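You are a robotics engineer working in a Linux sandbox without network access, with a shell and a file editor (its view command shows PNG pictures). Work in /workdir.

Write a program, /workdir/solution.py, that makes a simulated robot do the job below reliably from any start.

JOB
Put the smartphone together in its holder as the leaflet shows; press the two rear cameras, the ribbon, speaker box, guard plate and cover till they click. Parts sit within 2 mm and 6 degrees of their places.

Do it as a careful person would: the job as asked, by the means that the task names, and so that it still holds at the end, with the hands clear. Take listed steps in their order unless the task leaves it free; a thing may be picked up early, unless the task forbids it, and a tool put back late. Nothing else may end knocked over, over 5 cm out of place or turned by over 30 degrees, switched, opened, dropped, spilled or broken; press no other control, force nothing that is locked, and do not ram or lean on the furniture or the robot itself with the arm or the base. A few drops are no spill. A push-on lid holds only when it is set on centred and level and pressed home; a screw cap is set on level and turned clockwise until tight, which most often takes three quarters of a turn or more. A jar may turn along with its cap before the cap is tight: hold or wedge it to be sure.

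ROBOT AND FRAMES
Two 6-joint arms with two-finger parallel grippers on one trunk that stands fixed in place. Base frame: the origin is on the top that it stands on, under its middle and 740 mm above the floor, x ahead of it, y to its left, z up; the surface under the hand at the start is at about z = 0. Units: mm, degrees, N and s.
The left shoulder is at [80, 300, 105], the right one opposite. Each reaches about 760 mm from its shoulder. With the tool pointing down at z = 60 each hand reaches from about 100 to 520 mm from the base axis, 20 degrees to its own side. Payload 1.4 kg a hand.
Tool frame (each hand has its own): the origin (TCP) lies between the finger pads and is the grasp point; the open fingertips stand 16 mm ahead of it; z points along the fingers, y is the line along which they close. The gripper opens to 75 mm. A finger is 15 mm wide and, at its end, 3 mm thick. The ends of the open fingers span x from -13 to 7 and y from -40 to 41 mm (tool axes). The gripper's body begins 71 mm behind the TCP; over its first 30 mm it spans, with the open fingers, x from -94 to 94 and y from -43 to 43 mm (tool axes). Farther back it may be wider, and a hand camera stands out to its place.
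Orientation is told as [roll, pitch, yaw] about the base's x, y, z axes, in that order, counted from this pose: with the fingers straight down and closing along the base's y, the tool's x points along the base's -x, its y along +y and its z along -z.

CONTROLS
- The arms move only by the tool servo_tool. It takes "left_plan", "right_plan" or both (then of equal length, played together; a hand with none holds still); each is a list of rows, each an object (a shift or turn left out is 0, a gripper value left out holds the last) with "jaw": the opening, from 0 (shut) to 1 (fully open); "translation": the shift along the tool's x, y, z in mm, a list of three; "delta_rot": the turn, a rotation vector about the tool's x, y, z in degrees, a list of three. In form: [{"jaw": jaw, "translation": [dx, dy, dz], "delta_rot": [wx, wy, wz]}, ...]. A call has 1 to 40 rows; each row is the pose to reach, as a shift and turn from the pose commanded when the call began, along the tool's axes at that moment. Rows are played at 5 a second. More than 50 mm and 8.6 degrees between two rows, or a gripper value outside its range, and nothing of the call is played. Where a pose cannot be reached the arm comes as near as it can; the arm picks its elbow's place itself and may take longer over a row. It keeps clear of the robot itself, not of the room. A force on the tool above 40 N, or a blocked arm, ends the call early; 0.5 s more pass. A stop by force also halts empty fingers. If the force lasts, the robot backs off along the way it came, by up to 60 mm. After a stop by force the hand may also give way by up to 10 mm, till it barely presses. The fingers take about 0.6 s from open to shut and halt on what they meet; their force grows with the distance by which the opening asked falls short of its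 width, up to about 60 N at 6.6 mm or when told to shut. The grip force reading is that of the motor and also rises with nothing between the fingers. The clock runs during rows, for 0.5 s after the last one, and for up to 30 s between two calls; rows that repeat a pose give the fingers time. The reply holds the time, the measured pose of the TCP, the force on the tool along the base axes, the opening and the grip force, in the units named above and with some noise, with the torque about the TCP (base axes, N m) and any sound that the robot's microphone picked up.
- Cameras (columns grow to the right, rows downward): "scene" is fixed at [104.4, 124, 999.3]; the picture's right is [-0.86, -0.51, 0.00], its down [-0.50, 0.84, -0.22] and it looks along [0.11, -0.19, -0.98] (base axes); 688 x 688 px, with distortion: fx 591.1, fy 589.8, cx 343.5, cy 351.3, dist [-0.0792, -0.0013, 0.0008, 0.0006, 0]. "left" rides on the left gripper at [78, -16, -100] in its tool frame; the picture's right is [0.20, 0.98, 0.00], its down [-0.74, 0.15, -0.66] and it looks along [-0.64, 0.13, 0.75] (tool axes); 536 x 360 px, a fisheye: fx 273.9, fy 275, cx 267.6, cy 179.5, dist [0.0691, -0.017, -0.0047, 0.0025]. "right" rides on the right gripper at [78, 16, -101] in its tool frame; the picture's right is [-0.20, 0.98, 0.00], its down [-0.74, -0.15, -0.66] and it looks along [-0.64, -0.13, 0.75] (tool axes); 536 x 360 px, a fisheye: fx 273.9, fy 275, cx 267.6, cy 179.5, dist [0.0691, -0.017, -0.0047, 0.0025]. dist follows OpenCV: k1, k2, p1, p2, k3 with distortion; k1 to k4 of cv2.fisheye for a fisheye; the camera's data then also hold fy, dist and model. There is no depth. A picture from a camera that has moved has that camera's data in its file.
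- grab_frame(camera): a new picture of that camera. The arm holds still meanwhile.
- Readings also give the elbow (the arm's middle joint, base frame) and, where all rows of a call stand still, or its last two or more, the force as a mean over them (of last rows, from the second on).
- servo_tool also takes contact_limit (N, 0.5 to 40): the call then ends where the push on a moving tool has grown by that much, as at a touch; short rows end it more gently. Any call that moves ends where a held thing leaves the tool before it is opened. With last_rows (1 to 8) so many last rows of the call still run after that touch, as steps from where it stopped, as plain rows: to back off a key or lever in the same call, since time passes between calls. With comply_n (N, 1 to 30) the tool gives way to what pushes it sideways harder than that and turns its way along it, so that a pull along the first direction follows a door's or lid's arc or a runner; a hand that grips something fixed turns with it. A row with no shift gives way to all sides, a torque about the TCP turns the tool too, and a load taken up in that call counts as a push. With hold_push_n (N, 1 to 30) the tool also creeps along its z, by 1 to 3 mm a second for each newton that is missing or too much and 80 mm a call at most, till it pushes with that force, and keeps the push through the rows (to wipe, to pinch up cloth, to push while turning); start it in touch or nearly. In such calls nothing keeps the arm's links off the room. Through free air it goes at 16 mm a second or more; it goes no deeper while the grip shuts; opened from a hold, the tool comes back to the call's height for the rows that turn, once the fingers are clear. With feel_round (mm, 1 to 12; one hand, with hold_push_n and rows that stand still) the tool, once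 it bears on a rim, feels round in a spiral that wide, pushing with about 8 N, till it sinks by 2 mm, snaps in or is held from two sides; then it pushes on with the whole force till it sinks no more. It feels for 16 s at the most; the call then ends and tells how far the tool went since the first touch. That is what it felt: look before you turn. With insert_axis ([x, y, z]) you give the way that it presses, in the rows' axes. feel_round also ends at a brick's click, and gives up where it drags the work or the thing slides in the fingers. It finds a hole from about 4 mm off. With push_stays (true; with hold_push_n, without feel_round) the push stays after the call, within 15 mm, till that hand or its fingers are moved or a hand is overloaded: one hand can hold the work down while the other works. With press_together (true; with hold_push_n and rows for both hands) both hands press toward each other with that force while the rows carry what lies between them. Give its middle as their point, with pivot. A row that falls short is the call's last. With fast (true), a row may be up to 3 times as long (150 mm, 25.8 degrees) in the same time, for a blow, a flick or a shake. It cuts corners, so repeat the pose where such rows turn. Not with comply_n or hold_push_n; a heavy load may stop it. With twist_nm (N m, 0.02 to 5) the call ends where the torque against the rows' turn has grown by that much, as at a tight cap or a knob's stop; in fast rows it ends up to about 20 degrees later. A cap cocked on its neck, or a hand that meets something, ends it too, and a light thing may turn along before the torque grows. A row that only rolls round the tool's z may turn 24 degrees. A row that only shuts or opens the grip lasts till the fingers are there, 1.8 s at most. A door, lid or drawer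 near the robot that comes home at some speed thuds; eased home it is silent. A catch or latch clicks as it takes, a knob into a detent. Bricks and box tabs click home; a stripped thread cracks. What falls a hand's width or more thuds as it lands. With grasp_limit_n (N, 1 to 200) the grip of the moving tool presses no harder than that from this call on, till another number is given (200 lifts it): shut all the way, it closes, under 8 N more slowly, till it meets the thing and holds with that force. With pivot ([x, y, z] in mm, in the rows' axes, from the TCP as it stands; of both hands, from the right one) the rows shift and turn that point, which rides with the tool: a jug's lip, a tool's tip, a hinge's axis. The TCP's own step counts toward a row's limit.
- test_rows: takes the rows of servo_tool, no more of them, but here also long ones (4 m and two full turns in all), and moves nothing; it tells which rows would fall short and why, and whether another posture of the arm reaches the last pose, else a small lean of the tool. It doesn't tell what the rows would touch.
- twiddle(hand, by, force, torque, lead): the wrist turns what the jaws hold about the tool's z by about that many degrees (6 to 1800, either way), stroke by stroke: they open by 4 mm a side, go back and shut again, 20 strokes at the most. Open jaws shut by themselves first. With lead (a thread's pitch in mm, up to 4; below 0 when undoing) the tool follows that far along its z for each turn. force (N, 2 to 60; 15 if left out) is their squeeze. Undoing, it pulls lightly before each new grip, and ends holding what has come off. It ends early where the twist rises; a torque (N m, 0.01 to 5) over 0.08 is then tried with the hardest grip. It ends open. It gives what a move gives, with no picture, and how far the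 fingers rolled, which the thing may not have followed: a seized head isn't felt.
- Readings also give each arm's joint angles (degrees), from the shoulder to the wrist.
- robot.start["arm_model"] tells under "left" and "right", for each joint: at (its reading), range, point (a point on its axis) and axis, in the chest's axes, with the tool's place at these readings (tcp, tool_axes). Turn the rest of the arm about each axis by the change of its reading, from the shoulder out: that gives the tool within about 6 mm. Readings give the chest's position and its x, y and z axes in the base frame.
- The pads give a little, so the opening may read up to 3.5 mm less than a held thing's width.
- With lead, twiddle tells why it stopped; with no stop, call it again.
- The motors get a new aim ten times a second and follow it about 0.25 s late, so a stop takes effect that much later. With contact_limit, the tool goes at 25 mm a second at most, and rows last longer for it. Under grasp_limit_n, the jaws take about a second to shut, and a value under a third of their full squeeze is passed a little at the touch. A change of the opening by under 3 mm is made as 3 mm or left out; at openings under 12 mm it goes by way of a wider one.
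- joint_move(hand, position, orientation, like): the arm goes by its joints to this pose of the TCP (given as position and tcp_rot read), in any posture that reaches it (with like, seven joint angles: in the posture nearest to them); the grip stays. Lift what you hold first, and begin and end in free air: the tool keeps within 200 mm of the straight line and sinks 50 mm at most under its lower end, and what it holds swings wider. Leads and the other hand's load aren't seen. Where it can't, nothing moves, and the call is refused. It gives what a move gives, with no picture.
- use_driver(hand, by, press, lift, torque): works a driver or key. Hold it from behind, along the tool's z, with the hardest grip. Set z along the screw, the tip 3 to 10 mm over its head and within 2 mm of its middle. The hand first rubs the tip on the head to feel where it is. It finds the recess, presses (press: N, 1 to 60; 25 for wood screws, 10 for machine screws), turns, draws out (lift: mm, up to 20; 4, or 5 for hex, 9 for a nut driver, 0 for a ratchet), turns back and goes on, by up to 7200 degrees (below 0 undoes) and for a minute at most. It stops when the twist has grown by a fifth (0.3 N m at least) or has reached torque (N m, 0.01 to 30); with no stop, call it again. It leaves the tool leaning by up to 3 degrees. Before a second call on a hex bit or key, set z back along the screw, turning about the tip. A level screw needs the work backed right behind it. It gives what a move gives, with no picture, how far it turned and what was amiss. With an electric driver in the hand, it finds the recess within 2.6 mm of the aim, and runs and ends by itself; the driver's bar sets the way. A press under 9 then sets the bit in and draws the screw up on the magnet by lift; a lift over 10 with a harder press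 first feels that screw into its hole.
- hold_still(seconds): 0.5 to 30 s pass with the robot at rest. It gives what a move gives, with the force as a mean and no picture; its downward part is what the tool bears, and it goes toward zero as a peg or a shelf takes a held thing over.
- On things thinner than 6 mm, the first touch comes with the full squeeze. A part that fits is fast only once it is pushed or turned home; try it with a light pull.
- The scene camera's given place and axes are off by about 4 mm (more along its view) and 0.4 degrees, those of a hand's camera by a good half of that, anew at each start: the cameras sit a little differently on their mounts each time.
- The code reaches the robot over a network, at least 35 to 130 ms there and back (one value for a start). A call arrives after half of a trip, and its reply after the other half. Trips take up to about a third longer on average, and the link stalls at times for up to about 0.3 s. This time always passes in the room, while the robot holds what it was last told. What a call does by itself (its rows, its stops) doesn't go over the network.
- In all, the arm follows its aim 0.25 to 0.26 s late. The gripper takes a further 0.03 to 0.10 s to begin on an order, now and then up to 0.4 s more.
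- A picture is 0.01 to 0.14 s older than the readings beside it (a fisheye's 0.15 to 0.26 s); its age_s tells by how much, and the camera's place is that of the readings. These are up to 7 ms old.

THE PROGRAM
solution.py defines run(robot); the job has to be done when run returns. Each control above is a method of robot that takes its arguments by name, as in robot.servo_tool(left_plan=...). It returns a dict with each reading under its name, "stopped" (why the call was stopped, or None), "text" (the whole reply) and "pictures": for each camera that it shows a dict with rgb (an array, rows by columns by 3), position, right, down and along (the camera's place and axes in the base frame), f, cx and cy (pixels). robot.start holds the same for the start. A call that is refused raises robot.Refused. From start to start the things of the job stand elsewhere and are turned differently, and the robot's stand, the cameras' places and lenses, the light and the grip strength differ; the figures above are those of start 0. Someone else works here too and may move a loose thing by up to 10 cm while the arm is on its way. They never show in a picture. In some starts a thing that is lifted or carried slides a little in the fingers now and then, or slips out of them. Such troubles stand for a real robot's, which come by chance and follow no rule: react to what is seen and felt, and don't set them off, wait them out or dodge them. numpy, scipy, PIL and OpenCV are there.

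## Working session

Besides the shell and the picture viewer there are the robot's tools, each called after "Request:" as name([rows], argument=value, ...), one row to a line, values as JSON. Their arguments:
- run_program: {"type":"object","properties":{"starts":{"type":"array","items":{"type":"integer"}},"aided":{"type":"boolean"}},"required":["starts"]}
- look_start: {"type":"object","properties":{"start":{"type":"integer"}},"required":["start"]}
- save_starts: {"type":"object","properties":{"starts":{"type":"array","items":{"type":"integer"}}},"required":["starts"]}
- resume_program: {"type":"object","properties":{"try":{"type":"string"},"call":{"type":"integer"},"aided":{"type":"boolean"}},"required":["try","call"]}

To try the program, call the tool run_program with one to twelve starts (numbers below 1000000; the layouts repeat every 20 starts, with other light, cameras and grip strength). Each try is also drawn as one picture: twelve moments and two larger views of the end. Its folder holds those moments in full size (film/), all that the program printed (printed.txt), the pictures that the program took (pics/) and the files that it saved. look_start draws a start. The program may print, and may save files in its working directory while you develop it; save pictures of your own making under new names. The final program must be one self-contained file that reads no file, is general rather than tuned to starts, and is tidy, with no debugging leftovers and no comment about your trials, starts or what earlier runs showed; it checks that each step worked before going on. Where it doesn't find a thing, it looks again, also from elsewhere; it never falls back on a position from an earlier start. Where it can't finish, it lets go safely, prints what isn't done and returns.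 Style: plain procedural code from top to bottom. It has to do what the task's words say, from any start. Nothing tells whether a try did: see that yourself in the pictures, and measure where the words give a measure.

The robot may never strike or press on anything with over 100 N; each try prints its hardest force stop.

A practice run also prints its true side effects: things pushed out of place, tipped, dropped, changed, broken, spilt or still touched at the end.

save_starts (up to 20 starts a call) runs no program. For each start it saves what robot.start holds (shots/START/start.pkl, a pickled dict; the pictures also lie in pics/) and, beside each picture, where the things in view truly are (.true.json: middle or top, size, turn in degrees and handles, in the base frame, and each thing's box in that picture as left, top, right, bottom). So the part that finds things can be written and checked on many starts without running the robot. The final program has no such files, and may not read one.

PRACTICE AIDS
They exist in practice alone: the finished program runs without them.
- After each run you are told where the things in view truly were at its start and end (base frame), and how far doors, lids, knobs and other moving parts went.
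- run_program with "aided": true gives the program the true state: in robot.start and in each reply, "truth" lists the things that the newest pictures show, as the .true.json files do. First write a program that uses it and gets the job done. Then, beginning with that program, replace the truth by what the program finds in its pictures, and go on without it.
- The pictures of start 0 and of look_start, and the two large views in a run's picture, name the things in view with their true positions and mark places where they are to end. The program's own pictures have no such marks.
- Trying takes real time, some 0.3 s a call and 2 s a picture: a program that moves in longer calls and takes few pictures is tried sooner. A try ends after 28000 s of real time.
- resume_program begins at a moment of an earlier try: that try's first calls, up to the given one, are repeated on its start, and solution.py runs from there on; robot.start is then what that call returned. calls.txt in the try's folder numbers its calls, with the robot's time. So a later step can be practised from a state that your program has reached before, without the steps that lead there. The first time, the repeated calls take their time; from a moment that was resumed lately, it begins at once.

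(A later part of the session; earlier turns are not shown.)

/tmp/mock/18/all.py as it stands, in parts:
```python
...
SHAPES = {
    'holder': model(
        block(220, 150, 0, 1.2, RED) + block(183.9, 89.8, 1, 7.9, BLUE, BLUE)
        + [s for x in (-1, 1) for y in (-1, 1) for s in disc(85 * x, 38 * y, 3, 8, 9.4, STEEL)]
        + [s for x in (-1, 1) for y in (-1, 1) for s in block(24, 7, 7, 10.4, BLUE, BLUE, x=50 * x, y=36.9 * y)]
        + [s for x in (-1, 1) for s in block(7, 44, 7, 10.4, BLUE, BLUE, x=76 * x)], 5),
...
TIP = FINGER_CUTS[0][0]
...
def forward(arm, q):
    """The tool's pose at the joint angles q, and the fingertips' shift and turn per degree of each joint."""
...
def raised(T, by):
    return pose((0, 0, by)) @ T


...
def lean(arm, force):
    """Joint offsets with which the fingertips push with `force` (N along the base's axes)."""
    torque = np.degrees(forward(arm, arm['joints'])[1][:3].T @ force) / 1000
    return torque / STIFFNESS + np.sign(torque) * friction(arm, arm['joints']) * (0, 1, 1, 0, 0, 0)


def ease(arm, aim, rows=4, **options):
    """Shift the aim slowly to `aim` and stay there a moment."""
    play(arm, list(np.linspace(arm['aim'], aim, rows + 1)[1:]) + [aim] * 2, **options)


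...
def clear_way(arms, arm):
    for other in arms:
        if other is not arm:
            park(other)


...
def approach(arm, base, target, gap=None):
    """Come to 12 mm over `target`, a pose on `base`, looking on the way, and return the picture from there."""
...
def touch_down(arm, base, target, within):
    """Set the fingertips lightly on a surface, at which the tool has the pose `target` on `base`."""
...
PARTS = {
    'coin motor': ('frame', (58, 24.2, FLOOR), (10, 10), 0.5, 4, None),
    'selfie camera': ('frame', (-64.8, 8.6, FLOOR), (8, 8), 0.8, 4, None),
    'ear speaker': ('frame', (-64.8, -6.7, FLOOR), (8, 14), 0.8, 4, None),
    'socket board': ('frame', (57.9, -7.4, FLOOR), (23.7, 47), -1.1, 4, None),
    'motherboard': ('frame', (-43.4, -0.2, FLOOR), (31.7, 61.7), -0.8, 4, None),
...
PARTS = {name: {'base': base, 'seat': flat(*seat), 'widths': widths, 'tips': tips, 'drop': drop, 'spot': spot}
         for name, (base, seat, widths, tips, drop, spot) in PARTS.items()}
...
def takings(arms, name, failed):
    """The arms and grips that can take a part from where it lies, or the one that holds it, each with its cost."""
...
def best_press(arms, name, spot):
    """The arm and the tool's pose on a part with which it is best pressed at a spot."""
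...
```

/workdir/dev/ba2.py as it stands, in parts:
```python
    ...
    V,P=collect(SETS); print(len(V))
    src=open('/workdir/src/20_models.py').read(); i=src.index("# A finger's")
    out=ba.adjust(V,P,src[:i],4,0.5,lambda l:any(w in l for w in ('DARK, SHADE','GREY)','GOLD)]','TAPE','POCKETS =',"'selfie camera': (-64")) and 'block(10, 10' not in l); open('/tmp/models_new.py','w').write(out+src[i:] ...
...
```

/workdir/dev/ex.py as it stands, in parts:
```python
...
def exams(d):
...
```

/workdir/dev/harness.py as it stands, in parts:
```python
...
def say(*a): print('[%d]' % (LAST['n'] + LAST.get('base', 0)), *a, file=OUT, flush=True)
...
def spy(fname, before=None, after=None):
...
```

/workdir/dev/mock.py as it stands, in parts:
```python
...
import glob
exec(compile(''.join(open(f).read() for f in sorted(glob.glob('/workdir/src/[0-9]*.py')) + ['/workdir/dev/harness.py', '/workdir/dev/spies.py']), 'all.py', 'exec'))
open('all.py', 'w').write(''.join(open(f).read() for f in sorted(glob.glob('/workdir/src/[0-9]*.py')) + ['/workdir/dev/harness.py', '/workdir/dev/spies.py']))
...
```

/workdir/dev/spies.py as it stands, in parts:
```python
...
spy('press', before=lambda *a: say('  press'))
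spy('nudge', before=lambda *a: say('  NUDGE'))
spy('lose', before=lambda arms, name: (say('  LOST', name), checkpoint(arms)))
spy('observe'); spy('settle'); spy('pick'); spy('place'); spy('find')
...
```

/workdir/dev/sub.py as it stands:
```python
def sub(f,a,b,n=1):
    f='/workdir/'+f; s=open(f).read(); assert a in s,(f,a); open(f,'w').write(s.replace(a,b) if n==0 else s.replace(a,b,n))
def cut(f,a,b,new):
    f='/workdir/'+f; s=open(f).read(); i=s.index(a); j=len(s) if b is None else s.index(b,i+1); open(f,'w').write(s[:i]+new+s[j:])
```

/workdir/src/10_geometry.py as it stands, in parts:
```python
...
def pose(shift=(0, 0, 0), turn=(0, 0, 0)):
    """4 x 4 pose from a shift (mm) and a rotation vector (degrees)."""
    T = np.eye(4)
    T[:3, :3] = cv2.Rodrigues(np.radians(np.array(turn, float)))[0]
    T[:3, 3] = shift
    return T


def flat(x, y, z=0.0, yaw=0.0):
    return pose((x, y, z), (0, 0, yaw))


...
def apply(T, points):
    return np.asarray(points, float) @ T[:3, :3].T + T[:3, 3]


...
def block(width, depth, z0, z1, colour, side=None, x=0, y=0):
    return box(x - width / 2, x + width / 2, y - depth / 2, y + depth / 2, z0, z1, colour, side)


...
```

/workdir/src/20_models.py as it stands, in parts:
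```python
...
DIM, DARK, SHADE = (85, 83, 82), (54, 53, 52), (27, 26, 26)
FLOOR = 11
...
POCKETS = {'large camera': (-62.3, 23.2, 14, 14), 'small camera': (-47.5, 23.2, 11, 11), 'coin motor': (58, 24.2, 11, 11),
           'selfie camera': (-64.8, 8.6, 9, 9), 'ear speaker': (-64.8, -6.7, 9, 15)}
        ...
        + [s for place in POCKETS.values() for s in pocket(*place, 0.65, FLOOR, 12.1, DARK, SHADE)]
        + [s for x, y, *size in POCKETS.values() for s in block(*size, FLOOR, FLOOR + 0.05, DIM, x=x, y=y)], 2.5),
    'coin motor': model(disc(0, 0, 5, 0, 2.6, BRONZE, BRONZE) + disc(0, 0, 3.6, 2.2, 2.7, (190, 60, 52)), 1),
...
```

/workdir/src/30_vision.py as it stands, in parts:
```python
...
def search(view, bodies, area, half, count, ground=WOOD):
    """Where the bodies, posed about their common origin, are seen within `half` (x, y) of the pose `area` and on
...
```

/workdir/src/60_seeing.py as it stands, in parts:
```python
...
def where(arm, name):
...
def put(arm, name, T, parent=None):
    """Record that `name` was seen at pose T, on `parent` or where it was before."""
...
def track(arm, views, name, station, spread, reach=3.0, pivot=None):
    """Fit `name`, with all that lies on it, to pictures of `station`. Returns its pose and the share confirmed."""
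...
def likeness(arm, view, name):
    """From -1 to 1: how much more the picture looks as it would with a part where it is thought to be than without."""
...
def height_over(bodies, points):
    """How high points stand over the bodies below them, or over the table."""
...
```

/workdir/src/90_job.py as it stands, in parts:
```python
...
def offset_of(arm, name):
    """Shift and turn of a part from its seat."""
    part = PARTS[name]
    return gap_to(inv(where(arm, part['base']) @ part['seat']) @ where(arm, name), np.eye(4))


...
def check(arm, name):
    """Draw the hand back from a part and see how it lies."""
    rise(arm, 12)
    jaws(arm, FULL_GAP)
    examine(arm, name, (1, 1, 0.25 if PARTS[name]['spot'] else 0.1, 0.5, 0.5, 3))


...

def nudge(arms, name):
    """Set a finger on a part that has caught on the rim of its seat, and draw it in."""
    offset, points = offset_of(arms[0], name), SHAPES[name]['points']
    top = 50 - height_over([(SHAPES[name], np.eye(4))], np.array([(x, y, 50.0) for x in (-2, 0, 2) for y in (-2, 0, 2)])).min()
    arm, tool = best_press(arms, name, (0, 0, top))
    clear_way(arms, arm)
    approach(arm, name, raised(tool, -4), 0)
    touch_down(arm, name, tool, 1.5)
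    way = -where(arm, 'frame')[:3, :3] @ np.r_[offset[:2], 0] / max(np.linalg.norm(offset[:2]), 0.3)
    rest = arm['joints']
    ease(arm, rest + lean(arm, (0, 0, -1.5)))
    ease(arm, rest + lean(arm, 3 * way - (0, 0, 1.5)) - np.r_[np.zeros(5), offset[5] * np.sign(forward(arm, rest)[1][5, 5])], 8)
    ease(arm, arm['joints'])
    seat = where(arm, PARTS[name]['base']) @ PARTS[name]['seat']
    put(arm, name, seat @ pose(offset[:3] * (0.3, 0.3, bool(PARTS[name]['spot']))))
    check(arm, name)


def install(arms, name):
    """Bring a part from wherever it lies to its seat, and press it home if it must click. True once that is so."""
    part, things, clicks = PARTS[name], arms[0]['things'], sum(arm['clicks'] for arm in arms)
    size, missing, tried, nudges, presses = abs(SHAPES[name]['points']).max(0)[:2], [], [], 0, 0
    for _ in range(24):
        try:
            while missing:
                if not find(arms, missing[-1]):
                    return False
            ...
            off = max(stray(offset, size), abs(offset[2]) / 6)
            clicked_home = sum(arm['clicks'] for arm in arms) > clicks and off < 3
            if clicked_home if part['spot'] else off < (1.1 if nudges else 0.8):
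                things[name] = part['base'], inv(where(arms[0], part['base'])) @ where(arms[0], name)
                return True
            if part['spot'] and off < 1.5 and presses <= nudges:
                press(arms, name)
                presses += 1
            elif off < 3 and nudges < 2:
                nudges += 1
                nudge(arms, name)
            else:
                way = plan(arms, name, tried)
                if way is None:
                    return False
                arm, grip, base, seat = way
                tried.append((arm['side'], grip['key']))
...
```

View /tmp/v.png

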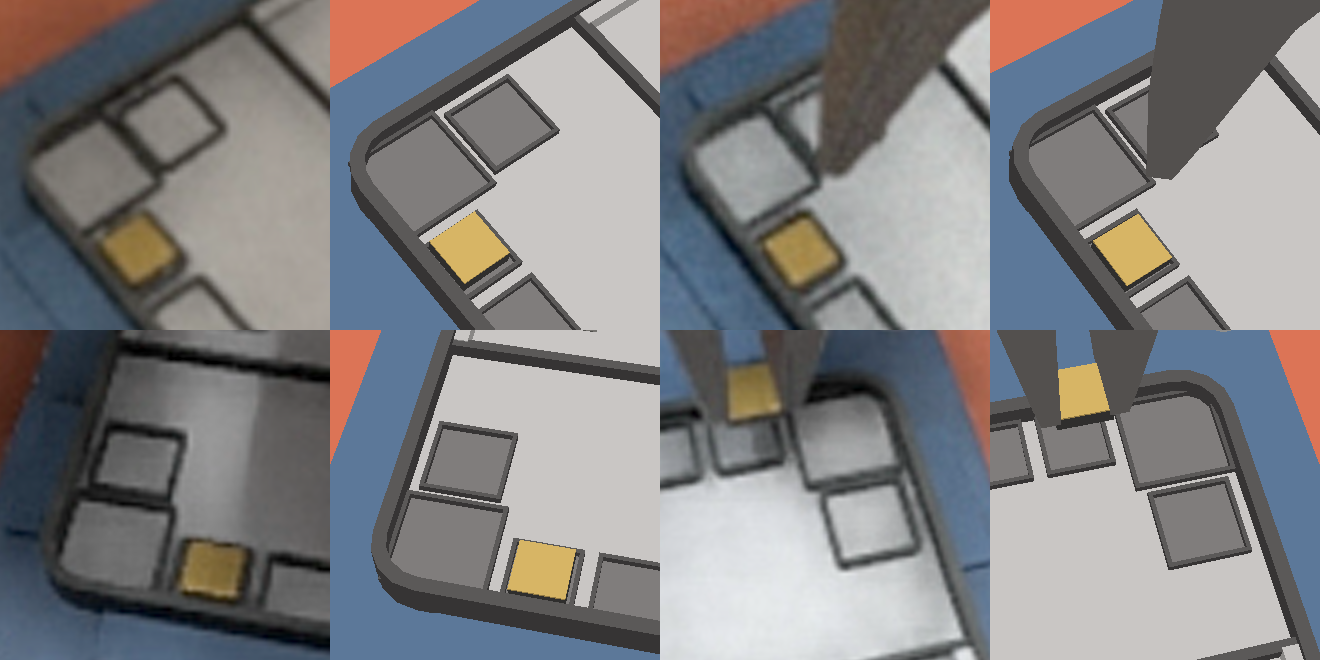

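```bash
cd /workdir && python - <<'E'
import sys,re; sys.path.insert(0,'dev')
from sub import *
sub('src/20_models.py',"""        + [s for x, y, *size in POCKETS.values() for s in block(*size, FLOOR, FLOOR + 0.05, DIM, x=x, y=y)], 2.5),""",
"""        + [s for x, y, width, depth in POCKETS.values() for s in block(width, depth, FLOOR, FLOOR + 0.03, DIM, x=x, y=y)
           + block(width - 1.2, depth - 1.2, FLOOR, FLOOR + 0.06, (135, 133, 131), x=x, y=y)], 2.5),""")
E
python dev/rec.py 034_start400 034_start416 2>&1 | grep -E "ear sp|reader|camera" | cut -c1-200 | sed 's/array//g; s/  */ /g' > /tmp/o2 & cat dev/ex.py | head -30; wait; cat /tmp/o2
```

```text
import sys,re; sys.path.insert(0,'/workdir/dev')
from rv import *
def exams(d):
    V={l['n']:l for l in pickle.load(open(d+'/log.pkl','rb')) if l['kind']=='view'}
    for line in open(d+'/trace.txt'):
        m=re.match(r'\[(\d+)\]\s+examined',line)
        if m:
            n=int(m.group(1)); l2,l1=V[n],V[n-2]; name=l2['tag']; a2,a1=state(l2),state(l1)
            v2,v1=vw(l2,a2),vw(l1,a1); v1['camera']=where(a2,'frame')@inv(where(a1,'frame'))@v1['camera']
            a2['things'][name]=(PARTS[name]['base'],PARTS[name]['seat'])
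            yield n,name,a2,[v1,v2],line[line.index('TRUE'):].strip() if 'TRUE' in line else ''
if __name__=='__main__':
  for d in sorted(sum([glob.glob(f'/workdir/runs/{r}*') for r in sys.argv[1:]],[])):
    print(d)
    for n,name,a,vs,tr in exams(d):
        out=''
        for spread in ((1,1,0.01,0.01,0.01,3),(1,1,1,0.01,0.01,3)):
            b={**a,'things':dict(a['things'])}
            T,sh=track(b,vs,name,'holder',spread,4); put(b,name,T); o=offset_of(b,name); out+=' %.2f %-28s'%(sh,o[[0,1,2,5]])
        print('%4d %-14s'%(n,name),out,tr)
400 123 selfie camera 0.00 None TRUE (([-222., -5., 13., -1.]), 0) 4.6s
400 177 ear speaker 0.73 ('holder', ([-50.79, 23.32, 11.09, 1.18, -0.09, 0.34])) TRUE (([-221., 11., 6., -1.]), 0) 5.6s
400 312 small camera 0.23 ('holder', ([-33.67, -21.11, 13.09, 0.88, 3.45, 0.66])) TRUE (([-191., -73., 14., -1.]), 0) 5.3s
400 382 large camera 0.22 ('small rest', ([ 0.03, -2.52, 3.3 , -1.43, 2.51, 84.3 ])) TRUE (([-40.25, -79.45, 15. , 0. ]), 0) 5.3s
400 819 finger reader 0.56 ('holder', ([-34.85, 21.33, 12.84, 0.28, -0.97, -1.16])) TRUE (([-167., -8., 12., -3.]), 0) 4.9s
416 166 selfie camera 1.58 ('small rest', ([ -0.33, -14.9 , 10.91, -0.59, -1.16, 0.2 ])) TRUE (([ -0.21, -15.23, 13. , 0. ]), 0) 4.7s
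416 216 ear speaker 0.94 ('holder', ([-52.23, 23.89, 13.04, 12.18, 0.95, -0.31])) TRUE (([-233., 30., 6., 11.]), 0) 5.9s
416 376 small camera 0.18 ('holder', ([-33.18, -19.75, 13.41, 10.12, 10.26, 89.68])) TRUE (([-203., -11., 14., 24.]), 0) 5.2s
416 454 large camera 0.01 ('holder', ([-57.95, 7.68, 12.66, 2.69, 2.45, -22.67])) TRUE (([-246., -25., 8., 23.]), 0) 6.0s
416 1116 finger reader 0.48 ('holder', ([-34.61, -5.7 , 14.55, 2.19, 14.16, 8.07])) TRUE (([-211., 58., 12., 25.]), 2) 4.2s
```

```bash
cd /workdir && cat > dev/yaw.py <<'E'
import sys,re,glob,pickle,numpy as np
for r in sys.argv[2:]:
  for d in sorted(glob.glob('/workdir/runs/%s*'%r)):
    blocks=re.split(r'(?m)^(?=\[\d+\] ==)',open(d+'/trace.txt').read())
    V={l['n']:l for l in pickle.load(open(d+'/log.pkl','rb')) if l['kind']=='view'}
    for b in blocks:
        if sys.argv[1] not in b.split('\n')[0]: continue
        n0=int(b[1:b.index(']')]); l=V[min(k for k in V if k>n0+3)]; t=l['truth']; name=l['tag']
        if not t or 'smartphone frame' not in t: continue
        y0=t[name]['yaw']-t['smartphone frame']['yaw']
        out=[]
        for line in b.split('\n'):
            m=re.search(r'(grasp|held|examined).*TRUE tilt (\d+) z .*? yaw (\S+)',line)
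            if m: out.append('%s t%s y%+.0f'%(m[1][0],m[2],float(m[3])-(y0 if m[1]=='grasp' else 0)))
            m=re.search(r'brought \[(.*?)\] calls (\d+)',line)
            if m: v=m[1].split(); out.append('(%s %s %s|%s)'%(v[0],v[1],v[2],v[5]))
        print(d[-3:],re.search(r'plan (\w).*?\((\d+)',b).groups(),' '.join(out))
E
python dev/yaw.py reader 033; python dev/yaw.py coin 033
```

```text
302 ('l', '0') (0.12 0.71 -0.12|0.16) g t0 y+0 h t1 y+0 (0.21 -0.07 -0.61|0.12) h t1 y+0 e t0 y+0
303 ('r', '180') (-0.3 0.62 0.39|0.03) g t0 y+0 h t1 y+0 (-0.22 -0.26 -0.02|-0.03) h t1 y+0 e t0 y+0
304 ('l', '0') (0.13 -0.04 0.15|0.76) g t3 y+0 h t3 y+1 (-0.16 0.21 -0.28|0.09) h t3 y+0 e t0 y+0
305 ('r', '180') (-0.12 -0.36 -0.21|1.15) g t4 y+0 h t4 y+1 (-0.21 -0.32 -0.47|0.08) h t4 y+0 e t0 y+3
306 ('r', '180') (0.02 0.66 -0.38|0.36) g t0 y+11 h t0 y+31 (-0.23 -0.07 0.27|0.77) h t0 y+31
307 ('r', '90') (-0.68 0.34 0.05|0.68) g t7 y+0 h t6 y+1 (0.15 0.02 -0.33|0.17) h t6 y+1 e t0 y+1
308 ('r', '90') (-0.39 -0.22 0.34|0.11) g t8 y+0 h t8 y+0 (0.05 -0.27 -0.34|-0.29) h t8 y+1 e t0 y+1
310 ('r', '180') (-0.4 0.9 -0.14|-0.1) g t1 y+0 h t2 y+0 (-0.17 -0.07 0.21|0.43) h t6 y+0 e t0 y+0
312 ('l', '90') (-0.76 0.09 0.05|0.54) g t0 y+0 h t1 y+1 (0.14 -0.13 -0.03|1.39) h t1 y-1 e t0 y-1
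314 ('l', '90') (-0.27 -0.05 -0.31|-1.14) g t4 y-1 h t3 y-1 (-0.22 0.27 0.69|-0.06) h t4 y-1 e t0 y-1
317 ('l', '90') (0.2 0.09 -0.45|-0.04) g t8 y+0 h t7 y+1 (-0.18 -0.22 0.71|-0.69) h t7 y+0 e t0 y+1
318 ('l', '0') (-0.28 0.63 0.34|-0.6) g t0 y+0 h t0 y-1 (-0.16 0.22 0.1|-0.31) h t2 y-1 e t0 y+0
302 ('r', '180') (0.07 -0.05 0.42|-1.63) g t0 y+0 h t0 y-2 (-0.15 -0.15 0.26|-0.14) h t1 y-2 e t0 y-2
303 ('r', '90') (0.04 -0.17 -0.56|0.64) g t13 y+2 h t13 y+2 (0. -0.02 0.07|0.19) h t13 y+3 e t0 y+3
304 ('r', '180') (0.23 0.03 -0.2|-0.53) g t10 y+0 h t10 y-1 (0.16 0.12 0.25|-0.68) h t9 y+0 e t0 y+6
305 ('r', '0') (0.14 0.56 0.39|-0.15) g t3 y+1 h t4 y+0 (0.02 -0.15 -0.07|-0.01) h t3 y+0 e t0 y+0
306 ('r', '90') (0.55 -0.05 -0.26|0.7) g t0 y+0 h t0 y+0 (-0.14 -0.04 0.44|0.16) h t2 y+1 e t0 y+0
307 ('r', '90') (-0.98 0.33 0.31|-0.23) g t4 y+0 h t4 y-1 (0.15 -0.05 0.4|-0.74) h t4 y+0 e t0 y+0
308 ('r', '0') (0.11 0.17 -0.26|1.32) g t5 y+0 h t5 y+1 (-0.02 -0.21 -0.12|-0.42) h t5 y+2 e t0 y+2
310 ('r', '0') (-0.16 -0.49 0.01|-1.27) g t6 y+0 h t6 y-1 (0.01 -0.11 -0.01|-0.06) h t6 y-1 e t0 y-1
312 ('r', '90') (0.66 0.33 0.1|0.61) g t0 y+0 h t0 y+0 (0.08 -0.15 0.28|-0.39) h t1 y+1 e t0 y+1
314 ('r', '180') (0.15 -0.64 0.46|-0.09) g t3 y+0 h t3 y+0 (0.15 0.07 -0.46|-0.44) h t2 y+0 e t0 y+0
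317 ('r', '90') (0.69 0.22 -0.43|0.77) g t16 y+0 h t16 y+1 (0.01 0.14 0.12|0.12) h t16 y+1 e t0 y-11
318 ('r', '90') (0.01 0.14 0.52|-1.05) g t2 y+0 h t1 y-2 (-0.03 -0.23 0.46|-0.04) h t1 y-1 e t0 y-1
```

```bash
cd /workdir && python - <<'E'
import sys,re; sys.path.insert(0,'dev')
from sub import *
cut('src/90_job.py',"def nudge(","def install",'''def nudge(arms, name):
    """Set a finger on a part that lies beside its seat or has caught on its rim, and draw it in."""
    offset = offset_of(arms[0], name)
    top = 50 - height_over([(SHAPES[name], np.eye(4))], np.array([(x, y, 50.0) for x in (-2, 0, 2) for y in (-2, 0, 2)])).min()
    arm, tool = best_press(arms, name, (0, 0, top))
    clear_way(arms, arm)
    approach(arm, name, raised(tool, -4), 0)
    touch_down(arm, name, tool, 1.5)
    distance, rest, start = np.linalg.norm(offset[:2]), arm['joints'], apply(arm['pose'], (0, 0, TIP))
    way = -where(arm, 'frame')[:3, :3] @ np.r_[offset[:2], 0] / max(distance, 0.3)
    twist = np.clip(offset[5], -8, 8) * np.sign(forward(arm, rest)[1][5, 5])
    ease(arm, rest + lean(arm, (0, 0, -1.5)))
    ease(arm, rest + lean(arm, 3 * way - (0, 0, 1.5)) - np.r_[np.zeros(5), twist], 8)
    ease(arm, arm['joints'])
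    moved = apply(arm['pose'], (0, 0, TIP))[:2] - start[:2]
    if distance > np.linalg.norm(moved) + 2:
        put(arm, name, flat(*moved) @ where(arm, name))
    else:
        seat = where(arm, PARTS[name]['base']) @ PARTS[name]['seat']
        put(arm, name, seat @ pose(offset[:3] * (0.3, 0.3, bool(PARTS[name]['spot']))))
    check(arm, name)


''')
sub('src/90_job.py',"            elif off < 3 and nudges < 2:","            elif off < 3 and nudges < 2 or off < np.inf and nudges < 6 and not takings(arms, name, tried):")
sub('dev/spies.py',"spy('nudge', before=lambda *a: say('  NUDGE'))","spy('nudge', before=lambda *a: say('  NUDGE'))\nspy('ease', before=lambda arm, *a, **k: LAST.update(tip=apply(arm['pose'], (0, 0, TIP))), after=lambda r, arm, aim, rows=4, **k: rows == 8 and say('  dragged', apply(arm['pose'], (0, 0, TIP)) - LAST['tip']))")
E
cat > dev/ex2.py <<'E'
import sys; sys.path.insert(0,'/workdir/dev')
from ex import *
R={}
for d in sorted(glob.glob('/workdir/runs/035*'))[:8]:
    for n,name,a,vs,tr in exams(d):
        if name not in POCKETS: continue
        b={**a,'things':dict(a['things'])}
        T,sh=track(b,vs,name,'holder',(1,1,0.1 if 'camera' not in name or 'selfie' in name else 1.3,0.5,0.5,3),4); put(b,name,T)
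        R.setdefault(name,[]).append((sh,np.mean([likeness(b,v,name) for v in vs]),*offset_of(b,name)[[0,1,2,5]]))
for k,r in R.items(): r=np.array(r); print(k,'min',r.min(0)[:2],'mean',r.mean(0),'sd',r.std(0)[2:])
E
python dev/ex2.py; mv src src_new; cp -r dev/src_old5 src; python dev/ex2.py; rm -r src; mv src_new src
```

```text
coin motor min [0.6  0.53] mean [ 0.7   0.6   0.05 -0.1  -0.01  0.  ] sd [0.35 0.14 0.02 0.  ]
selfie camera min [0.83 0.47] mean [ 0.9   0.53  0.15  0.07 -0.02 -0.24] sd [0.31 0.23 0.04 0.43]
ear speaker min [0.65 0.41] mean [ 0.81  0.52  0.13  0.03  0.03 -0.13] sd [0.45 0.16 0.03 1.14]
small camera min [0.42 0.4 ] mean [ 0.57  0.52  0.22 -0.22  1.84 -0.09] sd [0.71 0.71 1.11 1.15]
large camera min [0.67 0.18] mean [ 0.75  0.45 -0.01  0.2   1.18 -0.09] sd [0.24 0.19 0.11 0.78]
coin motor min [0.63 0.52] mean [ 0.72  0.59  0.03 -0.09 -0.02  0.  ] sd [0.36 0.13 0.02 0.  ]
selfie camera min [0.71 0.46] mean [ 0.87  0.54  0.1   0.07 -0.01 -0.37] sd [0.25 0.24 0.04 0.44]
ear speaker min [0.64 0.25] mean [ 0.82  0.34  0.13  0.03  0.03 -0.19] sd [0.47 0.17 0.04 1.13]
small camera min [0.43 0.3 ] mean [ 0.54  0.39  0.3   0.04  1.37 -0.38] sd [0.46 0.68 0.97 0.87]
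large camera min [0.7  0.18] mean [ 0.75  0.4  -0.01  0.2   1.18 -0.05] sd [0.25 0.19 0.12 0.89]
```

```bash
cd /workdir && ls && wc -l src/* && cat mk.sh && cat dev/t7.py && ls runs | tail -20
```

```text
__pycache__
dev
mk.sh
pics
runs
shots
solution.py
src
start0
  131 src/10_geometry.py
  111 src/20_models.py
  237 src/30_vision.py
  169 src/40_arms.py
  125 src/50_moves.py
  170 src/60_seeing.py
  149 src/65_finding.py
   71 src/70_placing.py
  145 src/80_planning.py
  195 src/90_job.py
 1503 total
#!/bin/sh
cd /workdir
if [ -n "$1" ]; then (cat src/[0-9]*.py dev/harness.py dev/spies.py; for f in "$@"; do [ $f = - ] || cat dev/$f.py; done) > solution.py; else cat src/[0-9]*.py | grep -v 'TRACE(' > solution.py; fi
python -m py_compile solution.py
# parts are let fall once each, at a random moment of their way
SLIP = {}; _play7 = play; _install7 = install
WHICH = ['socket board', 'motherboard', 'pouch battery', 'link ribbon', 'guard plate', 'speaker box', 'rear cover', 'large camera']
def play(arm, aims, gap=None, **o):
    name = held_by(arm)
    if name in WHICH and gap is None:
        rng = LAST.setdefault('rng', np.random.default_rng(int(abs(arm['pose'][0, 3]) * 100)))
        left = SLIP.setdefault(name, int(rng.integers(10, 42)))
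        if left >= 0:
            SLIP[name] -= len(aims)
            if SLIP[name] < 0:
                if left: _play7(arm, aims[:left])
                _play7(arm, [aims[left]] * 3, min(75, arm['grip']['width'] + 4)); say('  DROPPED at', arm['pose'][:3, 3])
                raise Gone(name)
    return _play7(arm, aims, gap, **o)
def install(arms, name):
    if name not in WHICH and name != 'small camera' and 0: return True
    if not _install7(arms, name):
        say('   truth', LAST['truth'].get(name)); arms[0]['things'].pop(name, None)
        for arm in arms: back_off(arm); arm['sees'][name] = flat(900, 900)
        if name == 'guard plate': PARTS['finger reader']['base'] = 'frame'; PARTS['finger reader']['seat'] = flat(-50, 0, 14)
    return True
034_start400
034_start401
034_start409
034_start411
034_start413
034_start415
034_start416
034_start419
035_start500
035_start501
035_start502
035_start503
035_start504
035_start505
035_start506
035_start507
035_start512
035_start514
035_start518
035_start519
```

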